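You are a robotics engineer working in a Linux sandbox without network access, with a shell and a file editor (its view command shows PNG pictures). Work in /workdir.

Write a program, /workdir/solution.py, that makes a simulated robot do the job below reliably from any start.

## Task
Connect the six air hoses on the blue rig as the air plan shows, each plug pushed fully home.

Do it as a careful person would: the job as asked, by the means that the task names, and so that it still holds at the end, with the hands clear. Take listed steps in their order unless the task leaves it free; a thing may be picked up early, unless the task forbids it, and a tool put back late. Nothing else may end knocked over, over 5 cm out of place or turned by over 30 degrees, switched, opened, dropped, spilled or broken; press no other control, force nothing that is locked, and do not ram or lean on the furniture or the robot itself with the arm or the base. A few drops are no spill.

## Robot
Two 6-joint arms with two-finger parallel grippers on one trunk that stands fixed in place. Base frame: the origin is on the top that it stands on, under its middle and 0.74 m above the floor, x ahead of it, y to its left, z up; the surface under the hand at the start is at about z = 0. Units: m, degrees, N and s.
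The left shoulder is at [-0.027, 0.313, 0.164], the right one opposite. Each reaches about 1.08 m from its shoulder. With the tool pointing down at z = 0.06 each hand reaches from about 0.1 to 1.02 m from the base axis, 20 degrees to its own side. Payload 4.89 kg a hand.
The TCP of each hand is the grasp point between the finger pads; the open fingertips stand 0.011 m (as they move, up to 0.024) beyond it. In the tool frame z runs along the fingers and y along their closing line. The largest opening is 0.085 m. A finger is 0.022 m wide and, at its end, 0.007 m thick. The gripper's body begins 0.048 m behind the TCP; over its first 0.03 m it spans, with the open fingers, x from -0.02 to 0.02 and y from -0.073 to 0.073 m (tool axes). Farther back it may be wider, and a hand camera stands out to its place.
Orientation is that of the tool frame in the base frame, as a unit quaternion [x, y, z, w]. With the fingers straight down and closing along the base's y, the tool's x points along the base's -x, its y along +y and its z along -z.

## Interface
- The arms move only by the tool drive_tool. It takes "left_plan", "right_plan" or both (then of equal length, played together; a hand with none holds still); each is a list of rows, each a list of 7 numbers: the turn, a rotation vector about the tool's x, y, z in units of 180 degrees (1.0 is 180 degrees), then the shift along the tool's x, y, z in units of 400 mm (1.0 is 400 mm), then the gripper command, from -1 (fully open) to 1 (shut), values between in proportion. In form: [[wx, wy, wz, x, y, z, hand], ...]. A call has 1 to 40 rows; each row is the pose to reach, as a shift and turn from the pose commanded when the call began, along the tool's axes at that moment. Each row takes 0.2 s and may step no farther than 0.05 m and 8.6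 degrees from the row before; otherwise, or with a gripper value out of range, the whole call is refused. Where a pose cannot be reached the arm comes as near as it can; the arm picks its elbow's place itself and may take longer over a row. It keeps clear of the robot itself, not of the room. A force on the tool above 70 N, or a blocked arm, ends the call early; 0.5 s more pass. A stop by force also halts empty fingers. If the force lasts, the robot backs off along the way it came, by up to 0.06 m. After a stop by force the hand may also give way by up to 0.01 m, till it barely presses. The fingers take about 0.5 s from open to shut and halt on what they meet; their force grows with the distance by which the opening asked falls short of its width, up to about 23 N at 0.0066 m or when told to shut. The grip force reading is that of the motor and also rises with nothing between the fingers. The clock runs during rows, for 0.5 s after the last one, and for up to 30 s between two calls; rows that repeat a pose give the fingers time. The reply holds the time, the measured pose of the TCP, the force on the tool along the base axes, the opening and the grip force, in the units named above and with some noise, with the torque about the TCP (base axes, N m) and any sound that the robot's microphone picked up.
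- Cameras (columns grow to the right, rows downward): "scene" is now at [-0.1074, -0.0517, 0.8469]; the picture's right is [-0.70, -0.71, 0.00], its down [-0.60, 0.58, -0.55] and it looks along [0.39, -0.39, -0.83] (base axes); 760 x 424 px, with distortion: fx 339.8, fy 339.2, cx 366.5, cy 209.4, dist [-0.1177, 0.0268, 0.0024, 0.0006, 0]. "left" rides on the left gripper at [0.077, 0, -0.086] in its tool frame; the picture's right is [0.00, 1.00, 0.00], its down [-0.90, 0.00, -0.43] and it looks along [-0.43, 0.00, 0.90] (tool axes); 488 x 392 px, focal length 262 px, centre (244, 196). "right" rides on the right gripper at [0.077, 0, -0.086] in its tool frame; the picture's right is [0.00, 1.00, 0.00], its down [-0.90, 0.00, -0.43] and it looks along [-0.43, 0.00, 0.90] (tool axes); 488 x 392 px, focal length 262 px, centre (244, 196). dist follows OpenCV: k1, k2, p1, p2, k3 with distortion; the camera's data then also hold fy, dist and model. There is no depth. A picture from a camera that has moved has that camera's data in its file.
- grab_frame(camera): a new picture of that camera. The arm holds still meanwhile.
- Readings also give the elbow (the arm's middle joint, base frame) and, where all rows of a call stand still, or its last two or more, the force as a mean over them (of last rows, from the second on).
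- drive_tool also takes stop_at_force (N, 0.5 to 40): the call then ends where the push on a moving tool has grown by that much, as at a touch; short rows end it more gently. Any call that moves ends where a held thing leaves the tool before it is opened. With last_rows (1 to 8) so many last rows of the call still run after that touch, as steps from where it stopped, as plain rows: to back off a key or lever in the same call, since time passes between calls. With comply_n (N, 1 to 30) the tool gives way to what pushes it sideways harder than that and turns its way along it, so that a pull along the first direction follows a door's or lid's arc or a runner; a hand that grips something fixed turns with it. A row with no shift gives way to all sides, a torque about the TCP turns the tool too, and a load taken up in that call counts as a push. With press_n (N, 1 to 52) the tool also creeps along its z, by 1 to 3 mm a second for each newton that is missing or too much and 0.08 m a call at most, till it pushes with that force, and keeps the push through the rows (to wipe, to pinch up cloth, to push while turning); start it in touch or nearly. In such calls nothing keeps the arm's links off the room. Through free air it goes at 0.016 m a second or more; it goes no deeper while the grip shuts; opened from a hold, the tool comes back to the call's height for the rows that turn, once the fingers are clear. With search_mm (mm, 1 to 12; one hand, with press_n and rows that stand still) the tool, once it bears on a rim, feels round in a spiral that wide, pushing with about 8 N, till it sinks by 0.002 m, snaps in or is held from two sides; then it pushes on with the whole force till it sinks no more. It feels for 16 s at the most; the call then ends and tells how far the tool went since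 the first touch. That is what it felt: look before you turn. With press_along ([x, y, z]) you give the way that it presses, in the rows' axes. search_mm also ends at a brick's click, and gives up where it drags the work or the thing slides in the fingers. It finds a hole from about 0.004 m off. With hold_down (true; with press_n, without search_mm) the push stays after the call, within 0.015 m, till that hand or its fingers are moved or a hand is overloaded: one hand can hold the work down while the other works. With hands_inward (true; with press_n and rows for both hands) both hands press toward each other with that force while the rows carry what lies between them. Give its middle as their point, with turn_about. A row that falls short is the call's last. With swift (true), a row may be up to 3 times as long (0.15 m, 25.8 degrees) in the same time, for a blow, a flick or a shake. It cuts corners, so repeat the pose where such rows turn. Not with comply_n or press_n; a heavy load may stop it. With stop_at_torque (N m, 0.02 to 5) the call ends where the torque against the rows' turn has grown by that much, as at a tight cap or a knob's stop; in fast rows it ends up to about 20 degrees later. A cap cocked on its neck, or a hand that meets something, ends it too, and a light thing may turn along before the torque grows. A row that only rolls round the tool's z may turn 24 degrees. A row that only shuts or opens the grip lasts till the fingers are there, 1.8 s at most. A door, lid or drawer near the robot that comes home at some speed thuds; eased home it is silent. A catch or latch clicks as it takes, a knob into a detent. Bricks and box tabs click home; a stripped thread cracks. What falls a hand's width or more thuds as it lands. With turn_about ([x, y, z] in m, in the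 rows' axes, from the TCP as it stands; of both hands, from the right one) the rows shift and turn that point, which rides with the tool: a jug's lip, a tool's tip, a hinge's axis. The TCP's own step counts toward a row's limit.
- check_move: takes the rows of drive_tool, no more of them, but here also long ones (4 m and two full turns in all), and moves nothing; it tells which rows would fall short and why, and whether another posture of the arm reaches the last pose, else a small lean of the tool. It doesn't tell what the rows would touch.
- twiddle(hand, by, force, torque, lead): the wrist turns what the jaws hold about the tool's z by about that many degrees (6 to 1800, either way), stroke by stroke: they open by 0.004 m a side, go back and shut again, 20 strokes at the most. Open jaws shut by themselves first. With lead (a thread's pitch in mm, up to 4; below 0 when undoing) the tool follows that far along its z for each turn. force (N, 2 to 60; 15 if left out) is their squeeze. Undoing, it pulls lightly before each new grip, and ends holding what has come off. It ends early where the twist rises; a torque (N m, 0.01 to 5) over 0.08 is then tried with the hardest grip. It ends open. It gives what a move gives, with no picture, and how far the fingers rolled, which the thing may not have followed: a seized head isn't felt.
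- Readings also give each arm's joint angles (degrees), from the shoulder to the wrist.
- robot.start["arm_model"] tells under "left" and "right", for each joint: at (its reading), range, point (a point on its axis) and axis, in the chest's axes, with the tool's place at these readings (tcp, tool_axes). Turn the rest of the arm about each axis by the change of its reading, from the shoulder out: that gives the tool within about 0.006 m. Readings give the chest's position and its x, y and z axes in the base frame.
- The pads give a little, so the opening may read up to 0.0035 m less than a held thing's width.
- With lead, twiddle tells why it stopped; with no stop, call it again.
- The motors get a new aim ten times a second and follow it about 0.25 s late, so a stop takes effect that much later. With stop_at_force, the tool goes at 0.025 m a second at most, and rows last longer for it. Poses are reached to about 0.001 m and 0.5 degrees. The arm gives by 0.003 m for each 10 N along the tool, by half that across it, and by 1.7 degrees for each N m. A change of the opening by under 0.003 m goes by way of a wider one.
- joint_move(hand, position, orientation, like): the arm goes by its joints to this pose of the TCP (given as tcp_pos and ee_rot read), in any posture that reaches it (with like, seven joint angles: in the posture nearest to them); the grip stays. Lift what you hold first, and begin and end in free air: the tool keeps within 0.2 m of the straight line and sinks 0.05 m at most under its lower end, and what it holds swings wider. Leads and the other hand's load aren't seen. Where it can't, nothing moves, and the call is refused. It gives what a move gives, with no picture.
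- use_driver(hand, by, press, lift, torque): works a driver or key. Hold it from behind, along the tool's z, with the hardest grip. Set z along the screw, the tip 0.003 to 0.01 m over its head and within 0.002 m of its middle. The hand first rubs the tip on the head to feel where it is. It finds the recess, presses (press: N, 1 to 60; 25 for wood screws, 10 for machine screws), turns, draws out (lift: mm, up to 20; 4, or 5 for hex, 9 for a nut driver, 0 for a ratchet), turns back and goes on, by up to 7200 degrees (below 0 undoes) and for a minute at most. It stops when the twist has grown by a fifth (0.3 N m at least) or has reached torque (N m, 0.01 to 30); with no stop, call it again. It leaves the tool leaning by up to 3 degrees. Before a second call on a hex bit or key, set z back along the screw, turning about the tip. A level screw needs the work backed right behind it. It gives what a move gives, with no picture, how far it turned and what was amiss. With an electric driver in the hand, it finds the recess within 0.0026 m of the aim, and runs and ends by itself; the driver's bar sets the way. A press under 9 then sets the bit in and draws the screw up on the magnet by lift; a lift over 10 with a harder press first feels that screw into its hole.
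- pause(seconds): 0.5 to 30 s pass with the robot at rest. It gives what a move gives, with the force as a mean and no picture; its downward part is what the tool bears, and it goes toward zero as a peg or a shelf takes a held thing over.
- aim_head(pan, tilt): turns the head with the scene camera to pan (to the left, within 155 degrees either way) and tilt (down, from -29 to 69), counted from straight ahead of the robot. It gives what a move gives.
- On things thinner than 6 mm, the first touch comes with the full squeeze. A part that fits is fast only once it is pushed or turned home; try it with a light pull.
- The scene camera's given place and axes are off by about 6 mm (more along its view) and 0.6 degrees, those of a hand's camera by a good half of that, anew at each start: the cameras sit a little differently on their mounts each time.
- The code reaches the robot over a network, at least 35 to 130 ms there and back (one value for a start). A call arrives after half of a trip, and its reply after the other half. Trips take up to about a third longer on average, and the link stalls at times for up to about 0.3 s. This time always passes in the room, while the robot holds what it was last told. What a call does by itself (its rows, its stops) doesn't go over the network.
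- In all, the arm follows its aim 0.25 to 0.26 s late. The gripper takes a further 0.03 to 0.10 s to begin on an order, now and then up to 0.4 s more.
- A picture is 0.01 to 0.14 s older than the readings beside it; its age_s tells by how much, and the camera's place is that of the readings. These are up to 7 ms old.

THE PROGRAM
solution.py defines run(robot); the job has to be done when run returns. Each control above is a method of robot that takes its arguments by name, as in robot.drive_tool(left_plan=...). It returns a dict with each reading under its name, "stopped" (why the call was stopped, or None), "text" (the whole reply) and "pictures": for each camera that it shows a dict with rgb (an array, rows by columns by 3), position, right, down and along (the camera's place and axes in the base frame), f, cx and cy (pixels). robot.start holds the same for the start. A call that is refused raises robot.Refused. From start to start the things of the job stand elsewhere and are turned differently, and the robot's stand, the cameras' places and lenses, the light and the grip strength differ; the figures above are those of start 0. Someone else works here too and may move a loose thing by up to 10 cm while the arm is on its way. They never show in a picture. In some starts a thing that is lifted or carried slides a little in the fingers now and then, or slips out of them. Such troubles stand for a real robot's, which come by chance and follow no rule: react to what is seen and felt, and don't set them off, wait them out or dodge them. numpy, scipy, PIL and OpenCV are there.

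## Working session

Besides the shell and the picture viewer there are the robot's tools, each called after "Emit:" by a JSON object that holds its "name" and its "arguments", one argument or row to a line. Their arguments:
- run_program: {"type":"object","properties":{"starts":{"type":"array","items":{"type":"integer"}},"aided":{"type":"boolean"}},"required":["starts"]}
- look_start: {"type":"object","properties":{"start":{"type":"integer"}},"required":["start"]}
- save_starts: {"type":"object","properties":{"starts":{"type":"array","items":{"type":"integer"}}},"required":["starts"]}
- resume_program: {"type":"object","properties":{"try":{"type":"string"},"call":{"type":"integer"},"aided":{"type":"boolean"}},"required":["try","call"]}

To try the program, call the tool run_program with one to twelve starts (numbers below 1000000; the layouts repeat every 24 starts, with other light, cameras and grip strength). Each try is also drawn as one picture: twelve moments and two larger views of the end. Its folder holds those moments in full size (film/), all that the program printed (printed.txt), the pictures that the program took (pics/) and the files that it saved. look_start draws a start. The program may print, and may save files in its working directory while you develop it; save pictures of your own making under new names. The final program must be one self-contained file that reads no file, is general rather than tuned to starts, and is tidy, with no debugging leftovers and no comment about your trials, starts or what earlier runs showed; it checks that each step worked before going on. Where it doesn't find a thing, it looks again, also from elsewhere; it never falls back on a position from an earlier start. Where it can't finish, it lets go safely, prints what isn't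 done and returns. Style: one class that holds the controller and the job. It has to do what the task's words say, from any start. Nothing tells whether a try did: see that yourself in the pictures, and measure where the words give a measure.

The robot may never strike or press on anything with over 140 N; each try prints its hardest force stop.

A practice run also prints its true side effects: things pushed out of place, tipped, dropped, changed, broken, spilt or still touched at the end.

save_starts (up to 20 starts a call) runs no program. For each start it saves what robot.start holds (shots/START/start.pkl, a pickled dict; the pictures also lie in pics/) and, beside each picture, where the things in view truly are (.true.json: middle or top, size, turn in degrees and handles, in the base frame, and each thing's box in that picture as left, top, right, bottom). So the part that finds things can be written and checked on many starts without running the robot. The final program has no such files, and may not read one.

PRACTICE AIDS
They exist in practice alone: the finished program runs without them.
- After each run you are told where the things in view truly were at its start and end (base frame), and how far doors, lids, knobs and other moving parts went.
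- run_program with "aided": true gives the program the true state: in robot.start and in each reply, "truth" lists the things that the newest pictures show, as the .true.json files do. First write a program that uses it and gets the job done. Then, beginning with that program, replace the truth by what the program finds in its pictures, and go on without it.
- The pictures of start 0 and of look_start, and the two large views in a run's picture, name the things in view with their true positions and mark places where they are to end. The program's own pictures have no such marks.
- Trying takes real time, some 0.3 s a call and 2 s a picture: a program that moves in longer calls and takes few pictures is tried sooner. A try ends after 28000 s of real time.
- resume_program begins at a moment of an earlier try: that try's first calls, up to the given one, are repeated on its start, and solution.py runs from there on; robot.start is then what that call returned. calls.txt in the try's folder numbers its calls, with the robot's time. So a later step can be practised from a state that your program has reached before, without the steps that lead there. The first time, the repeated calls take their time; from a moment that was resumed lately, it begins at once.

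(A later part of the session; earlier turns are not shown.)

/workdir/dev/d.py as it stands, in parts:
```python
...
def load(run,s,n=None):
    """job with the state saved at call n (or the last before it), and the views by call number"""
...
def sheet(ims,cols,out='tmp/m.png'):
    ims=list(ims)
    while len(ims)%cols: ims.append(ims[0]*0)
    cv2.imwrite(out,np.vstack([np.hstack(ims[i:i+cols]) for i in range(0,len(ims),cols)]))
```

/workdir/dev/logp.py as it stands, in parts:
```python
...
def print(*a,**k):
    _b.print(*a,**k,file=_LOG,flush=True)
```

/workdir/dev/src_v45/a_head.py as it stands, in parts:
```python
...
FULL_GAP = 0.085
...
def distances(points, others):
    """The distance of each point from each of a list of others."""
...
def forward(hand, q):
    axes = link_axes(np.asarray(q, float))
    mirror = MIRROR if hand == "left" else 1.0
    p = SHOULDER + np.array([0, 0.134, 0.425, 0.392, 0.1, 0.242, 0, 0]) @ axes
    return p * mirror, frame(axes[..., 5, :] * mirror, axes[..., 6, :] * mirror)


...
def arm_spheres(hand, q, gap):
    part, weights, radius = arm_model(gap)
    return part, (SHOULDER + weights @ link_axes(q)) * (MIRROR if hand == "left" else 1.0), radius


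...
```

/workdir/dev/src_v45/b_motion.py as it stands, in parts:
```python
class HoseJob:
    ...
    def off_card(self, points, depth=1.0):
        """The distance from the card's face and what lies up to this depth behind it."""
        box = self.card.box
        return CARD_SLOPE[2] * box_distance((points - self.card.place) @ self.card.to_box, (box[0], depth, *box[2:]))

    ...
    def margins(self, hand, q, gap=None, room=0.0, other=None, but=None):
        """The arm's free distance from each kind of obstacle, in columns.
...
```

```bash
cd /workdir; sed -n 1,360p src/e_job.py
```

```text
    # ------------------------------------------------------------------ finding the hoses

    def use(self, hand, gap):
        """Gives this hand the room to work, unless the other one holds something."""
        if self.gap[OTHER[hand]] > 0:
            self.park(OTHER[hand])
        self.working, self.gap[hand] = hand, gap

    def nearest_hand(self, place):
        return min(self.rig_fit, key=lambda hand: np.linalg.norm(self.body(hand)[0, :3] - place) + 0.1 * self.rng.random())

    def survey(self, side):
        """Pictures that cover the table on one side of the rig."""
        x, y = np.mgrid[-0.36:0.18:0.03, -0.015:0.53:0.03]
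        spots = self.rig + np.stack([x, side * y, 0 * x + SLEEVE[2]], -1).reshape(-1, 3)
        spots = spots[np.min([self.off_rig(spots * LEVEL), self.off_card(spots), off_spheres(spots, self.feet())], 0) > 0.01]
        near, seen, tried = distances(spots, spots) < 0.16, np.zeros(len(spots)), np.zeros(len(spots))
        views = []
        for _ in range(5):
            need = np.interp(seen, (0, 1, 1.6), (1, 0.25, 0)) * 0.5 ** tried
            patch = near[np.argmax(near @ need)]
            if need[patch].sum() < 6:
                break
            targets = spots[patch & (need >= np.median(need[patch]))]
            reach = {hand: np.linalg.norm(self.body(hand)[0, :2] - targets.mean(0)[:2]) for hand in self.rig_fit}
            for hand in sorted(reach, key=lambda hand: abs(reach[hand] - 0.4) + 0.15 * (hand != self.working)):
                self.use(hand, FULL_GAP)
                view = self.look_at(hand, targets, (0.38, 0.46), (55, 70, 88), lambda back, _: -2 * back[:, 2], 0.05)
                if view is not None:
                    views.append(view)
                    seen += visible(view, spots) * ramp(np.linalg.norm(spots - view.pos, axis=1), 0.7, 0.55)
                    break
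            tried += patch
        return views

    def views_round(self, hand, targets, ranges, elevations, count):
        """Pictures of a wide place from several sides."""
        self.use(hand, FULL_GAP)
        views = []

        def cost(back, _):
            return sum(2 * ramp(back @ unit(view.pos - targets.mean(0)), 0.7, 1) for view in views) - back[:, 2]

        for _ in range(count):
            view = self.look_at(hand, targets, ranges, elevations, cost, 0.04)
            views += [view] * (view is not None)
        return views

    def doubted(self, plug):
        """How much less a find counts for having been wrong before."""
        return 0.25 * sum(colour == plug.colour and np.linalg.norm(plug.middle - place) < 0.02 for colour, place in self.mistaken)

    def find_hose(self, colour, views, centre, size, least=0.4):
        """Finds a hose that lies loose, with its plugs and its line, and says whether it did."""
        plugs = self.find_plugs(colour, views, centre * LEVEL + SLEEVE[2] * UP, (*size, 0), True)
        if not plugs or plugs[0].score < 0.6:
            above = centre * LEVEL + 0.075 * UP
            ring = above + 0.1 * heading(np.arange(0, 360, 45))
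            near = sorted(views, key=lambda view: -visible(view, ring).sum() / np.linalg.norm(view.pos - above))[:4]
            plugs += self.find_plugs(colour, near, above, (*np.minimum(size, 0.2), 0.068), False)
            plugs.sort(key=lambda plug: self.doubted(plug) + 0.1 * (plug.middle[2] > 0.012) - plug.score)
        if not plugs or plugs[0].score < least:
            self.lying.pop(colour, None)
            return False
        plugs = plugs[:1] + [plug for plug in plugs[1:] if 0.011 < np.linalg.norm(plug.middle - plugs[0].middle) < 0.25][:1]
        self.note_lying(plugs, plugs[1] if plugs[1:] and plugs[1].score > 0.5 else None, views)
        return True

    def note_lying(self, plugs, twin, views):
        """Traces a hose from the first of its free plugs and records how it lies."""
        colour, line = plugs[0].colour, self.trace(plugs[0], twin, views)
        for plug in plugs:
            plug.inward = side_toward(plug.along, line.mean(0) - plug.shoulder, 0.015)
        ways = unit(np.gradient(line, axis=0))
        seen = self.hose_evidence(colour, views, line, ways)
        sure = np.minimum(maximum_filter1d(seen, 3, origin=1), maximum_filter1d(seen, 3, origin=-1)) > 0.45
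        sure &= distances(line, np.array([plug.shoulder + CONE[0] * plug.along for plug in plugs])).min(-1) > 0.009
        outline = [point + way * shift for point, way in zip(line[sure], ways[sure]) for shift in (-0.003, 0, 0.003)]
        outline = np.array(outline + [plug.shoulder + t * plug.along for plug in plugs if plug.score > 0.5 or plug is plugs[0]
                                      for t in np.r_[-0.021:-0.002:0.003, 0.004:0.03:0.003]])
        self.lying[colour] = SimpleNamespace(plugs=plugs, line=line, ways=ways, seen=minimum_filter1d(seen, 3), outline=outline)

    def find_hoses(self):
        """Surveys the table and the rig and finds all hoses that still lie there."""
        first, second = (1, -1) if self.working == "left" else (-1, 1)
        self.overview = self.survey(first) + self.survey(second)
        self.overview += self.views_round(self.working, np.array([self.port(name) for name in PORTS]), (0.36, 0.44), (60, 85), 2)
        for colour in PLAN:
            if colour not in self.seated.values():
                self.find_hose(colour, self.overview, self.rig + (-0.04, 0.04, 0), (0.36, 0.57))

    def close_views(self, hand, targets, preferred, elevations, views, count=2):
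        """Adds pictures of a place, each from well apart of the others, till there are so many."""
        def cost(back, _):
            return preferred(back) + sum(3 * ramp(np.abs(back @ unit(view.pos - targets.mean(0))), 0.65, 0.95)
                                         for view in views)

        for _ in range(count - len(views)):
            view = self.look_at(hand, targets, (0.2, 0.25, 0.32), elevations, cost, room=0.02)
            if view is None:
                break
            views = views + [view]
        if not views:
            raise Failed("no place to look from")
        return views

    def search_round(self, colour, place, least):
        """Looks for a hose from all sides of a place, and says whether it was found."""
        ring = place + 0.14 * heading(np.arange(0, 360, 30)) + 0.04 * UP
        views = self.views_round(self.nearest_hand(place), ring, (0.36, 0.44), (45, 60, 85), 4)
        self.overview = self.overview[-16:] + views
        return bool(views) and self.find_hose(colour, views, place, (0.27, 0.27), least)

    def sight_lying(self, colour):
        """Picks the hand for a hose on the table and takes a close look with it."""
        if colour in self.fallen:
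            self.search_round(colour, self.fallen.pop(colour), 0.4)
        if colour not in self.lying:
            self.find_hoses()
        if colour not in self.lying and not self.search_round(colour, self.rig, 0.3):
            raise Failed("the %s hose was not found" % colour)
        hose, option = self.lying[colour], self.choose_pick(HANDS, colour, self.overview)
        hand, aim = (option.hand, option.plug) if option else (self.working, hose.plugs[0])
        targets = np.vstack([aim.middle] + [plug.middle for plug in hose.plugs] + [hose.outline[::len(hose.outline) // 3]])
        self.use(hand, FULL_GAP)
        views = self.close_views(hand, targets, lambda back: 1.5 * np.abs(back @ aim.along) - back[:, 2], (45, 60, 75, 88), [])
        while not self.find_hose(colour, views, hose.plugs[0].middle, (0.15, 0.15), 0.45):
            if len(views) > 2 or hose.plugs[0].middle[2] < 0.012:
                self.mistaken.append((colour, hose.plugs[0].middle))
                raise Failed("the %s hose is not where it was" % colour)
            views = views + self.close_views(hand, targets[:2], lambda back: -back[:, 2], (30, 45, 60, 88), [])
        return hand, views

    def pinned(self, plug, views):
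        """Whether pictures from well apart show the plug: two of them clearly, or three less so."""
        scores = np.array([self.plug_scores(plug.colour, [view], plug.shoulder, plug.along) for view in views])
        backs = unit([view.pos - plug.middle for view in views])[scores > (0.35 if (scores > 0.35).sum() > 2 else 0.5)]
        return np.abs(backs @ backs.T).min(initial=1) < 0.9

    def sight_plug(self, hand, colour, pointing=-0.4 * UP):
        """Measures the pose of a hose's free or offered plug, from close by. Returns the pictures, or None if it isn't there."""
        guess, views = self.loose[colour], []
        self.use(hand, GRASP_GAP)
        for count in (2, 3, 4, 5):
            targets = guess.shoulder + np.outer([0, -0.015, -0.03], guess.along)
            targets = np.vstack([targets, guess.middle + 0.45 * guess.doubt * heading(np.arange(0, 360, 120))])
            views = self.close_views(hand, targets, lambda back: 1.5 * (back @ guess.along) ** 2, (5, 20, 32, 45, 60, 80), views, count)
            plugs = self.find_plugs(colour, views, guess.middle, np.full(3, max(guess.doubt, 0.03)), False, 4, pointing)
            for plug in plugs:
                if self.pinned(plug, views):
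                    self.note_loose(plug)
                    return views
            if plugs and plugs[0].score > 0.4:
                guess = plug_at(colour, plugs[0].shoulder, plugs[0].along, doubt=max(guess.doubt * 0.7, 0.03))
            elif count > 2:
                break
        return None

    def sight_loose(self, colour):
        """Picks the hand for the free end of a hose whose other plug is home and takes a close look with it."""
        if colour not in self.loose:
            self.search_loose(colour)
        option = self.choose_pick(HANDS, colour, [])
        hand = option.hand if option else self.working
        views = self.sight_plug(hand, colour)
        if views is None:
            self.mistaken.append((colour, self.loose.pop(colour).middle))
            raise Failed("the free %s plug was not where it was expected" % colour)
        self.note_lying([self.loose[colour]], plug_at(colour, self.home(colour)[0][0], -UP), views)
        self.hoses[colour] = thinned(self.lying[colour].line)
        return hand, views

    def search_loose(self, colour):
        """Looks for the free plug of a half connected hose everywhere within the hose's reach."""
        base = self.home(colour)[0][0] * LEVEL
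        views = self.views_round(self.nearest_hand(base), base + 0.14 * heading(np.arange(0, 360, 30)) + 0.02 * UP, (0.4, 0.46), (50, 65, 85), 4)
        plugs = []
        for height, size, lying in ((0.07, (0.1, 0.1, 0.063), False), (0.07, (0.31, 0.31, 0.063), False), (0.007, (0.31, 0.31, 0), True)):
            plugs += self.find_plugs(colour, views, base + height * UP, size, lying, 5) if views else []
        if not plugs:
            raise Failed("the free %s plug was not found" % colour)
        plug = max(plugs, key=lambda plug: plug.score - self.doubted(plug))
        self.note_loose(plug_at(colour, plug.shoulder, plug.along, doubt=0.04))

    def search_held(self, hold):
        """Looks for the plug that a hand offers everywhere round and under that hand. Says whether it was found."""
        colour, hand = hold.plug.colour, OTHER[hold.hand]
        size = np.array([0.12, 0.12, 0.12] if self.home(colour) else [0.16, 0.16, 0.22])
        centre = self.held_pose(hold, self.joints(hold.hand))[0] - (size[2] - 0.08) * UP
        targets = centre + 0.6 * size * np.array(list(product((-1, 1), repeat=3)))
        views = self.views_round(hand, targets, (0.33, 0.4, 0.47), (5, 20, 35, 50), 3)
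        plugs = self.find_plugs(colour, views, centre, size, False) if views else []
        if plugs:
            self.note_loose(plug_at(colour, plugs[0].shoulder, plugs[0].along, doubt=0.04))
        return bool(plugs)

    def sight_offer(self, hold):
        """Measures the pose of the plug that a hand offers, and returns the pictures."""
        colour, taker = hold.plug.colour, OTHER[hold.hand]
        expected, firm = self.loose[colour], self.home(colour) and self.holds(hold) and hold.part != "hose"
        views = self.sight_plug(taker, colour, expected.along * (1.0 if firm and not hold.turned else 0.6))
        if not views and firm and hold.part == "sleeve" and not hold.turned:
            hold.turned = True
            return []
        views = views or (self.search_held(hold) and self.sight_plug(taker, colour))
        self.check_holds()
        if not views:
            hold.unseen += 1
            if hold.unseen == 3:
                self.set_down()
            raise Failed("the offered %s plug was not seen" % colour)
        plug = self.loose[colour]
        plug.inward = side_toward(plug.along, expected.inward if self.home(colour) else UP, 0.3)
        if not self.home(colour) and hold.plug.tail == HOSE_LENGTH:
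            shoulder, axes = self.held_pose(hold, self.joints(hold.hand))
            self.hoses[colour] = thinned(self.trace(plug, plug_at(colour, shoulder, axes[:, 2]), views))
        return views

    def note_loose(self, plug):
        """Records where the plug is that is to be taken next, and the hose that leads to it."""
        self.loose[plug.colour], self.hoses[plug.colour] = plug, self.hose_to(plug)

    def note_held(self):
        """Records where the hose in the hands is."""
        hold = list(self.held.values())[-1]
        colour = hold.plug.colour
        if len(self.held) == 1:
            self.note_loose(self.offered(hold, self.joints(hold.hand)))
        else:
            shoulder, axes = self.held_pose(hold, self.joints(hold.hand))
            self.loose.pop(colour, None)
            self.hoses[colour] = self.hose_to(plug_at(colour, shoulder, axes[:, 2]))

    # ------------------------------------------------------------------ handling a plug

    def sight_again(self, option, views):
        """The pose of what is to be gripped, from one more picture taken just before it."""
        plug, view = option.plug, self.look(option.hand)
        if plug.tail < HOSE_LENGTH:
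            shifts = np.arange(-0.008, 0.0081, 0.001)[:, None] * option.frame[:, 1]
            points = plug.shoulder + shifts[:, None] - np.outer([0.039, 0.047, 0.055], plug.along)
            scores = self.hose_evidence(plug.colour, [view], points, plug.along).mean(-1)
            shoulder, along, score = plug.shoulder + shifts[scores.argmax()], plug.along, scores.max()
        else:
            prior = self.lying_prior(plug.middle[2] < 0.01)
            shoulder, along = self.fit_plug(plug.colour, views + [view], plug.shoulder, plug.along, prior)
            score = sample(self.tint(view, plug.colour), project(view, shoulder - np.outer([0.005, 0.012, 0.019], along))).max()
            shoulder, along = laid_flat(shoulder, along, 0.0015)
        if score < 0.25 and visible(view, plug.middle, plug.colour) > 0.9:
            raise Failed("the %s hose is no longer there" % plug.colour)
        return shoulder, along

    def take(self, option, views):
        """Goes in to grip, and records how the thing sits in the fingers."""
        hand, rot = option.hand, option.frame @ option.axes
        self.use(hand, GRASP_GAP)
        try:
            self.go(hand, inverse(hand, option.plug.shoulder + option.frame @ option.at - LEAD_IN * rot[:, 2], rot), room=0.02)
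            shoulder, along = self.sight_again(option, views) if views else (option.plug.shoulder, option.plug.along)
            axes = frame(along, option.frame[:, 0])
            goal, rot = shoulder + axes @ option.at, axes @ option.axes
            self.line(hand, goal - 0.03 * rot[:, 2], rot, hold=0, stop_at_force=8)
            if not self.line(hand, goal, step=0.005, hold=2, stop_at_force=8):
                self.line(hand, self.aim[hand][0] - 0.001 * rot[:, 2])
            p, rot = self.pose(hand)
            if np.linalg.norm(p - goal) < 0.004:
                self.line(hand, gap=0.0, hold=1)
            if not self.holds(option):
                self.let_go(hand)
                raise Failed("the %s hose was missed" % option.plug.colour)
        except Failed:
            self.missed.append(option)
            raise
        flat = [1, 0, 1]
        option.at, option.axes = (p - shoulder) @ axes * flat, frame(rot[:, 2] @ axes * flat, rot[:, 0] @ axes * flat)
        self.held[hand] = option

    def holds(self, hold):
        """Whether the fingers have what they were meant to take."""
        excess = self.state[hold.hand + "_finger_gap"] - WIDTHS[hold.part]
        return self.gap[hold.hand] == 0 and -0.0035 < excess < 0.0015

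    def let_go(self, hand):
        """Opens the fingers a little and takes them away."""
        self.held.pop(hand, None)
        self.line(hand, gap=GRASP_GAP - 0.002, hold=1)
        self.shift(hand, -RELEASE * self.aim[hand][1][:, 2], hold=0, stop_at_force=8)
        self.withdraw(hand)

    def check_holds(self):
        """Notes which hands have lost their plug."""
        for hand, hold in list(self.held.items()):
            gap, colour = self.state[hand + "_finger_gap"], hold.plug.colour
            if gap < 0.002:
                self.give_up(hand)
                raise Failed("the %s hose slipped from the %s hand" % (colour, hand))
            if not self.holds(hold):
                hold.ready = False

    def give_up(self, hand):
        """Lets a plug go where it will."""
        colour, place = self.held[hand].plug.colour, self.aim[hand][0] * LEVEL
        self.let_go(hand)
        self.loose.pop(colour, None)
        if self.held:
            self.note_held()
        elif not self.home(colour):
            self.hoses.pop(colour, None)
            self.fallen[colour] = place

    def haul(self, steps, speed=0.6):
        """Moves the hands that hold a hose through these steps."""
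        whole = self.follow(steps, speed)
        self.check_holds()
        if self.state["stopped"]:
            hand = max(steps, key=lambda hand: np.linalg.norm(self.state[hand + "_contact_force"]))
            if not self.withdraw(hand):
                self.give_up(hand)
                raise Failed("the %s hand was caught and has let go" % hand)
            self.check_holds()
        self.note_held()
        if not whole:
            raise Failed("the hose was held up on the way")

    def carry(self, entries):
        """Takes the hose to the first of these goals that can be reached, and returns that entry."""
        entry, steps, twist = self.plan_carry(entries)
        self.haul(steps)
        self.twist = twist
        return entry

    def lift(self, hold):
        steps = self.lifting(hold, self.joints(hold.hand))
        if steps is not None and len(steps) > 1:
            self.haul({hold.hand: steps}, 0.4)

    def snapped(self):
        return "snap" in str(self.state.get("heard"))

    def find_hole(self, hand, over, axes):
        """Taps round a port with the plug, which may have pivoted in the fingers, till its tip sinks in.

        The hand is at over when the tip should touch the port's mouth. Returns whether the hole was found.
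        """
        spots = np.stack(np.meshgrid(np.arange(-34, 35), np.arange(-8, 9)), -1).reshape(-1, 2) * 0.0005
        raised = PIVOT - np.sqrt(PIVOT ** 2 - spots[:, 0] ** 2)
        prior = 3 * np.log1p(((spots[:, 0] + 0.001) / 0.004) ** 2) + (spots[:, 1] / 0.001) ** 2
        cost, touches, rot, flat = prior, np.zeros((0, 3)), self.aim[hand][1], 0.0
        for count in range(16):
            k, hover = cost.argmin(), np.append(touches[:, 2], 0).min() - 0.003
            spot, sunk = over + axes[:, :2] @ spots[k], 0.005 + raised[k]
            rows = np.vstack([self.aim[hand][0] * LEVEL + (over[2] - hover) * UP]
                             + [spot - depth * UP for depth in np.r_[hover, np.arange(hover, sunk + 0.0035, 0.001)]])
            self.drive({hand: (rows, np.tile(rot, (len(rows), 1, 1)))}, stop_at_force=3 + 0.15 * count)
            touches = np.vstack([touches, (self.aim[hand][0] - over) @ axes])
            if flat + 0.0012 < touches[-1, 2] < sunk:
                self.line(hand, self.aim[hand][0] * LEVEL + rows[-1, 2] * UP, rot, step=0.001, stop_at_force=6)
            self.check_holds()
            if over[2] - self.aim[hand][0][2] > sunk:
```

```bash
cd /workdir; sed -n 360,700p src/e_job.py
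```

```text
            if over[2] - self.aim[hand][0][2] > sunk:
                return True
            if touches[-1, 2] < -0.012:
                break
            misfit = touches[:, 2] - np.interp(distances(spots, touches[:, :2]), *MOUTH)
            level = np.median(misfit, -1, keepdims=True)
            cost = prior + ((level[:, 0] - raised) / 0.0013) ** 2 + 4 * np.log1p(((misfit - level) / 0.0008) ** 2).sum(-1)
            flat = level[cost.argmin(), 0]
        return False

    def press(self, hold, level):
        """Presses a plug that has entered its port till it goes no further, and says whether it has snapped in.

        The hand is at this level when the plug is home. Something may be under the fingertips,
        so they take the sleeve higher up for each further push.
        """
        hand, snapped = hold.hand, self.snapped()
        for count, rise in enumerate((0.008, 0.006, 0)):
            self.line(hand, self.aim[hand][0] * LEVEL + (level - 0.011) * UP, step=0.002, stop_at_force=22)
            snapped, height = snapped or self.snapped(), self.aim[hand][0][2] - level
            if not rise or (count and height < 0.0012 if snapped else not -0.003 < height < 0.019):
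                break
            level, hold.at = level + rise, hold.at - rise * UP
            self.line(hand, gap=0.02, hold=1)
            self.line(hand, self.aim[hand][0] * LEVEL + (level + max(height, 0)) * UP, step=0.004)
            self.line(hand, gap=0.0, hold=1)
        return snapped

    def push_home(self, hold, port):
        """Feels the held plug into its port and presses it home. Says whether that worked."""
        hand, home = hold.hand, self.port(port, hold.hand)
        axes = frame(-UP, self.aim[hand][1] @ hold.axes[0])
        seated, rot = home + axes @ hold.at, axes @ hold.axes
        arrived = self.line(hand, seated + (STEM[1] + 0.006) * UP, rot, step=0.01, hold=2, stop_at_force=8)
        self.check_holds()
        found = arrived and self.find_hole(hand, seated + STEM[1] * UP, axes)
        if found:
            # The hole sets a pivoted plug straight again.
            aside = axes @ ((self.aim[hand][0] - seated) @ axes * (0.15, 0.7, 0))
            self.line(hand, seated + aside + 0.016 * UP, step=0.002, hold=0, stop_at_force=15)
            if self.press(hold, seated[2]):
                return True
        if arrived and (not found or self.aim[hand][0][2] < seated[2]):
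            hold.ready, hold.turned = False, True
        else:
            self.blocked.append((port, axes[:, 0]))
        self.line(hand, self.aim[hand][0] * LEVEL + (seated[2] + DESCENT[0]) * UP, step=0.005, stop_at_force=14)
        self.check_holds()
        return False

    def set_down(self):
        """Takes what the hands hold over the bare table if they can, lowers it and lets it go."""
        while self.held:
            hold = list(self.held.values())[-1]
            with suppress(Failed, self.robot.Refused):
                if len(self.held) == 2:
                    self.release(hold)
                else:
                    self.carry(self.resting_places(hold))
            if self.held.pop(hold.hand, None):
                for _ in range(2):
                    if not self.shift(hold.hand, -0.35 * UP, stop_at_force=4):
                        break
                self.held[hold.hand] = hold
                self.give_up(hold.hand)

    # ------------------------------------------------------------------ a hose that is caught in the card

    def by_corner(self, side, x, inset, z):
        """A grid by a front corner of the card: so far behind its front edge, inside its side edge, and high."""
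        grid = np.stack(np.meshgrid(x, side * (CARD_SIDE - np.array(inset)), z), -1).reshape(-1, 3)
        return self.card.place + grid @ self.card.axes.T

    def corner_run(self, colour, side, views, x, inset, azimuths, length):
        """The straight bit of hose from a point of such a grid that shows best: how surely, where it ends, and its way."""
        ways = heading(azimuths) * (1, side, 1) @ self.card.axes.T
        points = self.by_corner(side, x, inset, (0.003, 0.009))[:, None, None] + np.linspace(0, length, 5)[:, None] * ways[:, None]
        scores = self.hose_evidence(colour, views, points, ways[:, None]).min(-1)
        i, k = np.unravel_index(scores.argmax(), scores.shape)
        return scores[i, k], points[i, k, -1] * LEVEL + WIDTHS["hose"] / 2 * UP, ways[k]

    def wedged(self, side, views):
        """How surely a hose runs into the card's fold near a corner and comes out at its side, and its colour."""
        def score(colour):
            inside, outside, past = [self.corner_run(colour, side, views, *run)[0] for run in (
                ((-0.002, 0.002), np.arange(0.008, 0.06, 0.002), np.arange(150, 211, 10), 0.016),
                ((0.004, 0.008, 0.012), np.arange(-0.03, 0.005, 0.002), np.arange(90, 240, 10), 0.008),
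                (np.arange(-0.008, 0.007, 0.002), 0, np.arange(240, 291, 10), 0.018))]
            return min(inside, outside) - past

        return max((score(colour), colour) for colour in PLAN)

    def hold_card(self, side):
        """Presses the card's foot to the table with the fingertips, from one side. Returns the places on the way in."""
        hand, grid = HANDS[side < 0], np.meshgrid((0.06, 0.08, 0.1), (60, 90, 120), np.radians((30, 45, 60)), np.arange(0, 360, 45))
        back, azimuth, lean, roll = np.reshape(grid, (4, -1))
        out = heading(azimuth) * (1, side, 1) @ self.card.axes.T
        rots = frame(-out * np.sin(lean)[:, None] - UP * np.cos(lean)[:, None], out) @ frame(UP, heading(roll))
        tips = self.by_corner(side, 0, 0.014, 0.003) + np.outer(back, self.card.axes[:, 0])
        tips[:, 2] += np.abs(rots[:, 2, :2]) @ (0.011, 0.007)
        ways = (tips - finger_reach(0) * rots[..., 2])[:, None] + [0.01 * UP + 0.05 * side * self.card.axes[:, 1], 0.01 * UP, 0 * UP]
        q = np.nan_to_num(inverse(hand, ways, rots[:, None]))
        margins = self.margins(hand, q, 0.001, other=self.parking[OTHER[hand]])[..., 1:11]
        part, centres, radius = arm_spheres(hand, q, 0.001)
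        margins[..., 5] = (np.minimum(self.off_card(centres, 0.012), centres[..., 2] + 0.003) - radius)[..., part > 2].min(-1)
        room = margins.min((1, 2))
        k = np.argmax(np.minimum(room, 0.006) - 0.01 * lean - 0.03 * back)
        if room[k] < -0.002:
            raise Failed("no way to hold the card")
        self.use(hand, GRASP_GAP)
        self.go(hand, q[k, 0], 0.02)
        self.line(hand, gap=0.0)
        arrived = self.line(hand, ways[k, 1], step=0.01, stop_at_force=4)
        if not arrived or self.line(hand, ways[k, 2] - 0.008 * UP, step=0.002, stop_at_force=5):
            self.leave_card(hand, ways[k])
            raise Failed("the card was missed")
        self.line(hand, hold=7, press_n=40, press_along=(-rots[k, 2]).tolist(), hold_down=True)
        return ways[k]

    def leave_card(self, hand, way):
        for point in way[[1, 1, 0]]:
            self.line(hand, point, step=0.01)
        self.gap[hand] = GRASP_GAP

    def pull_free(self, hand, colour, side, views):
        """Draws a hose slowly along the card's fold and says whether it has come out at the corner."""
        _, point, way = self.corner_run(colour, side, views, -0.008, np.arange(0.004, 0.06, 0.002), np.arange(110, 211, 5), 0.02)
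        pull, other = self.by_corner(side, -0.02, -0.07, 0.006)[0] - point, self.joints(OTHER[hand])
        handles = [plug_at(colour, point + 0.047 * along, along, tail=0.1) for along in (way, -way)]
        options = [option for handle in handles for option in self.grasps(hand, handle, "hose", self.strewn(handle), other)]
        for option in options:
            p, rot = forward(hand, option.q)
            room = self.clearance(hand, inverse(hand, p + np.linspace(0, pull, 6), rot[None]), gap=GRASP_GAP)
            option.cost += self.misses(option) + 2 * (room < 0).sum() + 6 * rot[2, 2]
        if not options:
            raise Failed("no way to take the %s hose at the card" % colour)
        self.take(min(options, key=lambda option: option.cost), views)
        del self.held[hand]
        whole = all(self.line(hand, point, step=0.001, hold=3, stop_at_force=30)
                    for point in self.aim[hand][0] + np.linspace(pull / 5, pull, 5))
        free = whole and self.state[hand + "_finger_gap"] > 0.002 and np.linalg.norm(self.state[hand + "_contact_force"]) < 3.5
        self.let_go(hand)
        return free

    def clear_corner(self, side):
        """Frees a hose that is wedged in a corner of the card, while the other hand holds the card. Says whether there was one."""
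        hand, way, targets = HANDS[side < 0], None, self.by_corner(side, (-0.04, 0.01), (-0.02, 0.04), 0.005)
        corner, suspect = self.by_corner(side, 0, 0, 0), self.wedged(side, self.overview)
        near = any(distances(hose.line, corner).min() < 0.03 for hose in self.lying.values())
        for _ in range(5 if near or suspect[0] > 0.02 else 0):
            try:
                self.use(hand, FULL_GAP)
                views = self.close_views(hand, targets, lambda back: -2 * back[:, 2] + 6 * ramp(back[:, 0], 0, 1), (45, 60, 75, 88), [])
                if way is None:
                    score, colour = max(suspect, self.wedged(side, views))
                    if score < 0.2:
                        break
                    way = self.hold_card(-side)
                if self.pull_free(hand, colour, side, views):
                    break
            except Failed as trouble:
                print("%s; trying again" % trouble)
        if way is not None:
            self.leave_card(OTHER[hand], way)
        return way is not None

    # ------------------------------------------------------------------ the job

    def pick_up(self, colour):
        """Takes a hose from the table, or its free end from wherever that has come to rest."""
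        hand, views = (self.sight_loose if self.home(colour) else self.sight_lying)(colour)
        if colour != self.next_hose():
            return
        option = self.choose_pick([hand], colour, views)
        if option is None:
            raise Failed("no way to take the %s hose" % colour)
        self.take(option, views)
        self.fitter, self.twist = option.fitter, 0.0
        self.lying.pop(colour, None)

    def pass_on(self, hold):
        """One hand offers a plug and the other takes it."""
        colour, taker = hold.plug.colour, OTHER[hold.hand]
        self.twist *= len(self.home(colour))
        self.carry(self.meetings(hold))
        views = self.sight_offer(hold)
        options = self.catches(taker, self.loose[colour], self.hoses[colour], self.joints(hold.hand), self.twist)
        if not options:
            raise Failed("no way to take the offered %s plug" % colour)
        self.take(options[0], views)
        if self.home(colour) or np.linalg.norm(self.aim[taker][0] - self.aim[hold.hand][0]) < 0.45 * hold.plug.tail:
            self.let_go(hold.hand)
        self.note_held()

    def fit(self, hold):
        """Pushes a plug home, while the other hand holds the other end if that isn't home yet."""
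        hand, colour = hold.hand, hold.plug.colour
        hold.ready, hold.tried = not hold.tried, True
        starts = [(self.held[name], self.joints(name)) for name in (hand, OTHER[hand]) if name in self.held]
        port = self.carry(self.fittings(starts, self.twist, 100))[2]
        if not self.push_home(hold, port):
            raise Failed("the %s plug did not go in" % colour)
        self.seated[port] = colour
        del self.held[hand]
        if self.held:
            self.note_held()
        else:
            self.loose.pop(colour)
            self.hoses[colour] = hose_curve(self.port(port), -UP, self.port(twin_port(port)), -UP)
        self.let_go(hand)
        self.plans.clear()
        if not self.held:
            self.inspect()

    def release(self, hold):
        """Lets one end of a hose go, if that can be done from where it would hang from the other hand anyway."""
        try:
            self.carry(self.partings(hold))
        finally:
            if len(self.held) == 2:
                self.give_up(hold.hand)

    def work_on(self, colour):
        """Does the next step with a hose."""
        holds = sorted(self.held.values(), key=lambda hold: (hold.ready, hold.hand != self.fitter))
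        if not holds:
            return self.pick_up(colour)
        hold = holds[0]
        if len(holds) == 1:
            self.lift(hold)
            self.use(hold.hand, 0.0)
        if hold.ready and hold.hand == self.fitter and len(holds) == len(self.free_ports(colour)):
            self.fit(hold)
        elif len(holds) == 1:
            self.pass_on(hold)
        else:
            self.release(hold)

    def next_hose(self):
        """The hose to work on: one that is begun, else the next in the plan, unless another lies over its ports."""
        def rank(colour):
            return self.failures[colour] // 5 - 2 * len(self.home(colour))

        for hold in self.held.values():
            return hold.plug.colour
        waiting = [colour for colour in PLAN if not self.connected(colour) and self.failures[colour] < 20]
        if not waiting:
            return None
        first = min(waiting, key=rank)
        span = np.linspace(*[self.port(name)[:2] for name in PLAN[first]], 12)
        across = [colour for colour in waiting if colour in self.lying
                  and (distances(self.lying[colour].outline[:, :2], span).min(-1) < 0.025).sum() > 2]
        return min(across + [first], key=rank)

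    def prepare(self):
        self.find_rig()
        self.choose_parking()
        views = []
        for hand in HANDS[::-1]:
            self.use(hand, FULL_GAP)
            views += self.calibrate(hand)
        if not self.rig_fit:
            raise Failed("the ports were not found")
        self.find_card(views)
        self.find_hoses()
        self.find_card(views + self.overview)
        if any([self.clear_corner(side) for side in (1, -1)]):
            self.find_hoses()

    def connect_all(self):
        for _ in range(200):
            colour = self.next_hose()
            if colour is None:
                return
            try:
                self.work_on(colour)
            except (Failed, self.robot.Refused) as trouble:
                print("%s; trying again" % trouble)
                self.failures[colour] += 1
                self.plans.clear()
                if self.failures[colour] % 5 == 0:
                    self.set_down()

    def inspect(self):
        """Looks the rig over: notes how its hoses stand, and takes a plug that is not home as not connected."""
        hand, rises = self.working, np.arange(0.001, 0.032, 0.002)
        targets = np.array([self.port(name) + rise * UP for name in PORTS for rise in (0, 0.14)])
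        views = self.views_round(hand, targets, (0.36, 0.42), (30, 45, 65), 4)
        if not views:
            return
        empty = [name for view in views for name in self.spot_ports(view, 0.003)]
        for name, colour in list(self.seated.items()):
            shoulders = self.port(name, hand) + rises[:, None] * UP
            scores = self.plug_scores(colour, views, shoulders, 0 * shoulders - UP)
            if scores[:2].max() < (0.25 if name in empty else scores.max() - 0.3):
                print("the %s plug is not home in port %s" % (colour, name))
                del self.seated[name]
                self.loose.pop(colour, None)
                self.hoses.pop(colour, None)
                if self.home(colour):
                    self.note_loose(plug_at(colour, shoulders[scores.argmax()], -UP))
        for colour in filter(self.connected, PLAN):
            line = self.trace(*[plug_at(colour, self.port(name, hand), -UP) for name in PLAN[colour]], views)
            if self.hose_evidence(colour, views, line, unit(np.gradient(line, axis=0))).mean() > 0.25:
                self.hoses[colour] = thinned(line)

    def run(self):
        try:
            self.prepare()
            self.connect_all()
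        except (Failed, self.robot.Refused) as trouble:
            print("giving up: %s" % trouble)
        self.set_down()
        for hand in self.parking:
            self.park(hand)
        left = [colour for colour in PLAN if not self.connected(colour)]
        print("not connected: " + ", ".join(left) if left else "all six hoses are connected")


def run(robot):
    HoseJob(robot).run()
```

```bash
cd /workdir; ls runs/045_start24 | head -30; sed -n 465,476p runs/045_start24/calls.txt | cut -c1-300; cat dev/d.py | head -80; cat dev/hook.py | head -150
```

```text
calls.txt
data.pkl
film
film.png
log.txt
pics
printed.txt
solution.py
state0103.pkl
state0112.pkl
state0126.pkl
state0138.pkl
state0153.pkl
state0170.pkl
state0178.pkl
state0188.pkl
state0202.pkl
state0214.pkl
state0229.pkl
state0242.pkl
state0250.pkl
state0259.pkl
state0271.pkl
state0283.pkl
state0299.pkl
state0312.pkl
state0320.pkl
state0329.pkl
state0340.pkl
state0353.pkl
465 1457.9 s drive_tool
466 1458.0 s grab_frame
467 1461.3 s drive_tool
468 1461.4 s grab_frame
469 1470.0 s drive_tool
470 1476.0 s drive_tool
471 1481.4 s drive_tool
472 1481.5 s grab_frame
473 1490.1 s drive_tool
474 1491.7 s drive_tool
475 1491.8 s grab_frame
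476 1499.5 s drive_tool
import os; os.environ["OPENBLAS_NUM_THREADS"]="1"
import pickle,sys,time,os,glob
os.chdir('/workdir/tmp'); exec(''.join(open(f).read() for f in sorted(glob.glob('/workdir/src/*.py')))); os.chdir('/workdir')
np.set_printoptions(precision=4, suppress=True, linewidth=200)
class R: pass
def job(s):
    r=R(); r.start=pickle.load(open(f'shots/{s%24}/start.pkl','rb')); return HoseJob(r)
def fixv(j,v):
    v.clear=v.clear.astype(np.float32)/255; h,w=v.clear.shape; v.maps={}
    v.to_robot=cv2.resize(v.to_robot.astype(np.float32)/127,(w,h),interpolation=cv2.INTER_NEAREST) if hasattr(v,'to_robot') else v.clear*2
    px=np.stack(np.meshgrid(np.arange(1.5,w,4),np.arange(1.5,h,4)),-1)
    v.range=cv2.resize(j.sight_range(v.pos,rays(v,px)).astype(np.float32),(w,h))
def data(s):
    f=sorted(glob.glob(f'runs/01[4-6]_start{s}/data.pkl'))[-1]; d=pickle.load(open(f,'rb')); j=job(s)
    j.rig,j.rig_fit,j.mount=d['rig'],d['fit'],d['mount']; j.card=card_at(j.rig+(0.135,0,0),0.0,0.12)
    for v in d['views']: fixv(j,v)
    j.choose_parking()
    for h in HANDS: j.balance(h,[v for v in d['views'] if v.camera==h]); j.aim[h]=forward(h,j.parking[h])
    return j,d['views']
STARTS=[0,2,6,7,8,12,13,14,21]
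_D={}
def allviews(f):
    if not os.path.exists(f+'/views.pkl'): return pickle.load(open(f+'/data.pkl','rb'))['views']
    out=[]; h=open(f+'/views.pkl','rb')
    while True:
        try: out.append(pickle.load(h))
        except Exception: return out
def load(run,s,n=None):
    """job with the state saved at call n (or the last before it), and the views by call number"""
    f=f'runs/{run:03d}_start{s}'
    if f not in _D: _D[f]=dict(views=allviews(f))
    d=_D[f]; j=job(s)
    st=sorted(glob.glob(f+'/state*.pkl')); st=[x for x in st if n is None or int(x[-8:-4])<=n][-1]
    vars(j).update(pickle.load(open(st,'rb')))
    for h in j.held.values(): h.turned=getattr(h,'turned',False)
    j.mistaken=[m for m in j.mistaken if len(m)==2]
    if j.card is None: j.card=card_at(j.rig+(0.135,0,0),0.0,0.12)
    V={}
    for v in d['views']:
        if v.clear.dtype==np.uint8:
            j.place(v,j.mount[v.camera]); fixv(j,v)
        V[v.n]=v
    j.overview=[V[i] for i in (sum(j.overview.values(),[]) if isinstance(j.overview,dict) else j.overview) if i in V]
    return j,V
def truth(v,name): return [t for t in v.truth or [] if t['name']==name]
def crop(v,p,r=50,z=3,marks=()):
    c=project(v,p); M=np.array([[z,0,z*(r-c[0])],[0,z,z*(r-c[1])]]); im=cv2.warpAffine(v.rgb,M,(2*r*z,2*r*z),flags=cv2.INTER_CUBIC)[...,::-1].copy()
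    cl=cv2.warpAffine(v.clear,M,(2*r*z,2*r*z)); im[(cl>0.3)&(cl<0.7)]=(0,255,255)
    for m in marks:
        q=(project(v,m)@M[:,:2].T+M[:,2]).reshape(-1,2)
        for a in q: cv2.circle(im,tuple(np.round(a).astype(int).tolist()),2,(255,0,255),-1)
    cv2.putText(im,str(v.n),(5,15),0,0.5,(0,255,255),1); return im
def sheet(ims,cols,out='tmp/m.png'):
    ims=list(ims)
    while len(ims)%cols: ims.append(ims[0]*0)
    cv2.imwrite(out,np.vstack([np.hstack(ims[i:i+cols]) for i in range(0,len(ims),cols)]))


# ---- development only
import builtins as _b, time as _time, pickle as _pickle
_LOG = open('log.txt', 'w')
def log(*a): _b.print(*a, file=_LOG, flush=True)
np.set_printoptions(precision=4, suppress=True, linewidth=200)
class Spy:
    last = None
    def __init__(s, robot):
        s.r, s.start, s.Refused, s.n, s.truth, s.t0 = robot, robot.start, robot.Refused, 0, robot.start.get('truth'), _time.time()
    def __getattr__(s, name):
        f = getattr(s.r, name)
        def call(**k):
            t = _time.time(); r = f(**k); s.n += 1
            if name == 'grab_frame':
                s.truth = r.get('truth'); h = k['camera']
                if h + '_tcp_pos' in r and s.last and np.linalg.norm(np.subtract(r[h + '_tcp_pos'], s.last[h + '_tcp_pos'])) > 0.0007: log('   LAG', np.subtract(r[h + '_tcp_pos'], s.last[h + '_tcp_pos']))
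            elif name == 'drive_tool':
                h = 'left' if 'left_plan' in k else 'right'; s.last = r
                odd = [x[:60] for x in (r['stopped'], r.get('heard'), *[q for q in r if 'out of reach' in q]) if x]
                F = r.get(h + '_mean force', r[h + '_contact_force'])
                if (odd or np.linalg.norm(F) > 3 or VERBOSE) and k.get('stop_at_force') not in (3, 22) and not 3 < k.get('stop_at_force', 0) < 5.9:
                    log('   #%d %s rows %d t %.0f F %s gap %s %s %s' % (s.n, h, len(k[h + '_plan']), r['time'], F, r[h + '_finger_gap'], {a: b for a, b in k.items() if a[-5:] != '_plan' and a != 'press_along'} or '', odd or ''))
            return r
        return call
VERBOSE = False
_drive = HoseJob.drive
def drive(s, poses, **o):
    ok = _drive(s, poses, **o); hand = next(iter(poses)); points, rots = poses[hand]
    if s.state['stopped'] and ('blocked' in s.state['stopped'] or 'passed' in s.state['stopped']):
        q = inverse(hand, *s.pose(hand)); log('BLOCK', s.state['stopped'][:200], '| q', np.degrees(q).round(1), 'tcp', s.pose(hand)[0], 'aim', points[-1], 'margins', s.margins(hand, q)[:11].round(3), 'other', np.degrees(s.joints(HANDS[hand == 'left'])).round(0))
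    short = [k for k in s.state if 'out of reach' in k]
    if short:
        log('SHORT', [l for l in s.state['text'].split('\n') if 'reach' in l])
        for h in poses: q = inverse(h, *s.pose(h)); log('  ', h, np.degrees(q).round(), s.margins(h, q)[:11].round(3))
    return ok
HoseJob.drive = drive

def _wrap(name, fmt):
    f = getattr(HoseJob, name)
    def g(s, *a, **k):
        t = _time.process_time()
        try: r = f(s, *a, **k)
        except Failed as e:
            log(' !', name, 'failed:', e); raise
        log(' ', name, '#%d' % s.robot.n, fmt(s, r, *a), '(%.0f s)' % (_time.process_time() - t)); return r
    setattr(HoseJob, name, g)
def show(o):
    return '%s %s lean%.0f f%+.0f c%.2f%s from%.0f' % (o.hand[0], o.part, np.degrees(np.arcsin(o.axes[2, 2])), np.sign(o.axes[2, 0]), o.cost, '' if o.ready else ' UNREADY', np.degrees(np.arctan2(-(o.frame @ o.axes)[1, 2], -(o.frame @ o.axes)[0, 2])) % 360)
def where(s):
    t = []
    for h, hold in s.held.items():
        p, ax = s.held_pose(hold, s.joints(h)); t.append('%s %s %s' % (h[0], p.round(3), ax[:, 2].round(2)))
    return ' '.join(t)
def tru(s, c):
    return [(np.array(t.get('middle', t.get('top'))), t.get('turn')) for t in (s.robot.truth or []) if t['name'] == c + ' hose plug']
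def plugs_text(ps): return ' | '.join('%s %s %.2f' % (p.shoulder, p.along.round(2), p.score) for p in ps)
_wrap('find_plugs', lambda s, r, c, *a: '%s: %s' % (c, plugs_text(r)))
_wrap('choose_pick', lambda s, r, h, c, v: '%s %s' % (c, r and show(r) + ' fitter ' + r.fitter))
_wrap('carry', lambda s, r, e: 'c%.2f (%d of %d) %s %s twist %.0f' % (r[0], [x is r for x in e].index(True), len(e), r[2:] or '', where(s), np.degrees(s.twist)))
_wrap('take', lambda s, r, o, v: '%s gap %s' % (show(o), s.state[o.hand + '_finger_gap']))
_wrap('push_home', lambda s, r, o, p: '%s %s' % (p, r))
_offer = HoseJob.sight_offer
def sight_offer(s, hold):
    e = s.loose[hold.plug.colour]; r = _offer(s, hold); p = s.loose[hold.plug.colour]
    log('  offer', 'inward z %.2f' % (s.held_pose(hold, s.joints(hold.hand))[1] @ hold.inward)[2], 'error', (p.shoulder - e.shoulder).round(3), 'angle %.0f' % np.degrees(np.arccos(min(p.along @ e.along, 1))), len(r)); return r
HoseJob.sight_offer = sight_offer
_wrap('calibrate', lambda s, r, h: '%s %d %s' % (h, len(r), s.rig_fit.get(h)))
_look = HoseJob.look
VIEWS = []
_VF = open('views.pkl', 'wb')
def look(s, c):
    v = _look(s, c); v.truth = s.robot.truth; v.n = s.robot.n; VIEWS.append(SimpleNamespace(n=v.n)); _pickle.dump(slim(v), _VF); _VF.flush(); return v
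HoseJob.look = look
def dump(j):
    _pickle.dump(dict(rig=j.rig, fit=j.rig_fit, mount=j.mount, white=j.white), open('data.pkl', 'wb'))
def dangle(s, hand, colour, port, tag):
    s.look(hand); home = s.port(port, hand)
    log('   ', tag, 'tcp', s.pose(hand)[0] - home, [(np.array(t['centre']) - home).round(3).tolist() + [t['yaw'], t['tilt']] for t in s.robot.truth or [] if t['name'] == colour + ' hose plug'],
        [(np.array(t['corners']) - home).round(3).tolist() for t in s.robot.truth or [] if t['name'] == colour + ' air hose'])

def true_plugs(s, colour, ref=0):
    return [(np.array(t['centre']) - ref).round(3).tolist() + [t['yaw'], t['tilt']] for t in s.robot.truth or [] if t['name'] == colour + ' hose plug']
_wrap('sight_plug', lambda s, r, h, c, *a: '%s truth %s' % (r and [v.n for v in r], true_plugs(s, c)))
_wrap('sight_lying', lambda s, r, c: 'truth %s' % true_plugs(s, c))
_inspect = HoseJob.inspect
def inspect(s):
    log('== inspect #%d' % s.robot.n); save_state(s); n = len(VIEWS); seated = dict(s.seated); _inspect(s)
    log('CHECK', [k for k in seated if k not in s.seated], 'views', [v.n for v in VIEWS[n:]], true_heights(s))
HoseJob.inspect = inspect
_find_hole = HoseJob.find_hole
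def find_hole(s, hand, over, axes):
    T = []; d = s.drive
    def spy(*a, **k):
        r = d(*a, **k); T.append(((s.aim[hand][0] - over) @ axes * 1000).round(1).tolist()); return r
    s.drive = spy
    try: ok = _find_hole(s, hand, over, axes)
    finally: del s.drive
    hold = s.held[hand]; port = min(PLAN[hold.plug.colour], key=lambda n: np.linalg.norm(s.port(n)[:2] - (over - axes @ hold.at)[:2]))
    tw = unit((s.port(twin_port(port)) - s.port(port)) * LEVEL); i = axes @ hold.inward
    log('PECK', port, show(hold), ok, T, 'alpha %.0f/%.1f' % (np.degrees(np.arctan2(cross(tw, i)[2], tw @ i)), np.linalg.norm(i)))
    if not ok: nosnap(s, hand)
    return ok
HoseJob.find_hole = find_hole
def nosnap(s, hand):
    hold = s.held[hand]; p, rot = s.pose(hand); ax = rot @ hold.axes.T; sh = p - ax @ hold.at
    port = min(PLAN[hold.plug.colour], key=lambda n: np.linalg.norm(s.port(n) - sh)); home = s.port(port, hand)
    log('NOSNAP', port, show(hold), 'model shoulder', sh - home, 'F', s.state[hand + '_contact_force'], 'T', s.state[hand + '_wrist_torque'], s.state['stopped'])
    st = s.state; v = s.look(hand); s.state = st; log('    pic', v.n, 'true', true_plugs(s, hold.plug.colour, home))
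_press = HoseJob.press
def press(s, hold, level):
    hand = hold.hand; T = []; d = s.drive; z0 = s.aim[hand][0][2]; at0 = hold.at[2]
    def spy(*a, **k):
        r = d(*a, **k)
        if k.get('stop_at_force') == 22: T.append('h %.1f F %.0f%s%s g%.1f' % (1000 * (s.aim[hand][0][2] - level - at0 + hold.at[2]), s.state[hand + '_contact_force'][2], ' stop' * bool(s.state['stopped']), ' SNAP' * s.snapped(), 1000 * s.state[hand + '_finger_gap']))
        return r
    s.drive = spy
    try: ok = _press(s, hold, level)
    finally: del s.drive
    log('PRESS from %.1f' % (1000 * (z0 - level)), ' | '.join(T), ok)
    if not ok: nosnap(s, hand)
    return ok
HoseJob.press = press
_wrap('give_way', lambda s, r, h: '%s side %s tool %s' % (h, r.round(2), (r @ s.aim[h][1]).round(2)))
_wrap('search_held', lambda s, r, h: r)
_wrap('give_up', lambda s, r, h: h)
_wrap('set_down', lambda s, r: '')
def true_heights(s):
    out = {}
    for name, c in s.seated.items():
        for t in s.robot.truth or []:
            e = np.array(t['centre']) - s.port(name) if t['name'] == c + ' hose plug' else np.ones(3)
            if np.hypot(*e[:2]) < 0.005 and e[2] > 0.0016: out[name] = round(e[2] * 1000 - 1, 1)
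    return out
def print(*a): log('PRINT', *a); _b.print(*a)
_work = HoseJob.work_on
def work_on(s, c):
    log('==', c, '#%d t %.0f' % (s.robot.n, s.state['time'])); save_state(s)
    try: _work(s, c)
    except Failed as e:
        log(' !! ', e); s.dev_fails = getattr(s, 'dev_fails', 0) + 1
        if s.dev_fails >= MAX_FAILS: raise KeyboardInterrupt
        raise
HoseJob.work_on = work_on
MAX_FAILS = 25
def slim(v): return SimpleNamespace(**{**vars(v), 'maps': {}, 'range': None, 'to_robot': (v.to_robot[::4, ::4] * 127).astype(np.uint8), 'clear': (v.clear * 255).astype(np.uint8)})
def save_state(s):
    d = {k: v for k, v in vars(s).items() if k not in ('robot', 'state', 'overview', 'plans')}
    d['overview'] = [v.n for v in s.overview]
```

```bash
cd /workdir; cat > tmp/t88.py <<'EOF'
exec(open('/workdir/dev/d.py').read())
j,V=load(45,24,468)
print(j.rig, j.card.place, np.degrees(np.arctan2(j.card.axes[1,0],j.card.axes[0,0])), j.card.doubt)
for n in (462,464,466,468,472,475):
    v=V[n]; print(n,v.camera,v.pos,[ (t['name'],t.get('centre'),t.get('yaw')) for t in v.truth if 'hose' not in t['name'] and 'port' not in t['name']][:8])
q=np.radians([-40.9,20.4,87.8,107.9,120.4,-80.6])
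part,c,r=arm_spheres('right',q,FULL_GAP)
d=j.off_card(c)-r
for k in np.argsort(d)[:6]: print(part[k],c[k],r[k],d[k])
print(forward('right',q))
print(j.margins('right',q,room=0.03))
for col,h in j.hoses.items(): print(col,(distances(c,h).min(-1)-r).min())
ims=[cv2.resize(V[n].rgb[...,::-1],(488,392)) for n in (462,464,466,468,472,475)]
sheet(ims,3)
EOF
python3 tmp/t88.py; ls runs/045_start24/film; grep -n "1470\|146[0-9]\." runs/045_start24/printed.txt | head
```

```text
[ 0.3541 -0.5605  0.    ] [ 0.4981 -0.6485 -0.    ] -6.000000000000001 0.004
462 right [ 0.3858 -0.4079  0.4618] []
464 right [ 0.2773 -0.6905  0.4601] []
466 right [ 0.5894 -0.753   0.4278] []
468 right [ 0.601  -0.3557  0.3115] []
472 right [ 0.3947 -0.9733  0.2174] []
475 right [ 0.254  -0.8487  0.192 ] []
4.0 [ 0.5866 -0.848   0.2662] 0.015 0.019909382111614436
5.0 [ 0.5792 -0.8447  0.2456] 0.008 0.023372214625198805
5.0 [ 0.5685 -0.8508  0.2246] 0.004 0.02548680840927249
5.0 [ 0.5728 -0.8474  0.2341] 0.005 0.025844695719704575
4.0 [ 0.5909 -0.8369  0.2839] 0.015 0.027887008343808924
4.0 [ 0.5906 -0.8249  0.2964] 0.02 0.033828419358039624
(array([ 0.5358, -0.8168,  0.2307]), array([[-0.6786, -0.6538, -0.3347],
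       [-0.538 ,  0.7527, -0.3795],
       [ 0.5001, -0.0775, -0.8625]]))
[0.2134 0.1822 0.194  0.4029 0.0546 0.3097 0.0199 0.0629 0.0698 0.7261 0.1741 0.1834 0.1522 0.184  0.3879 0.1012]
orange 0.14847616910934447
yellow 0.17277747452259062
red 0.158828125
green 0.17878120291233063
black 0.13440100002288818
00_0s.png
01_42s.png
02_106s.png
03_149s.png
04_244s.png
05_404s.png
06_646s.png
07_892s.png
08_1102s.png
09_1300s.png
10_1633s.png
11_1833s.png
```

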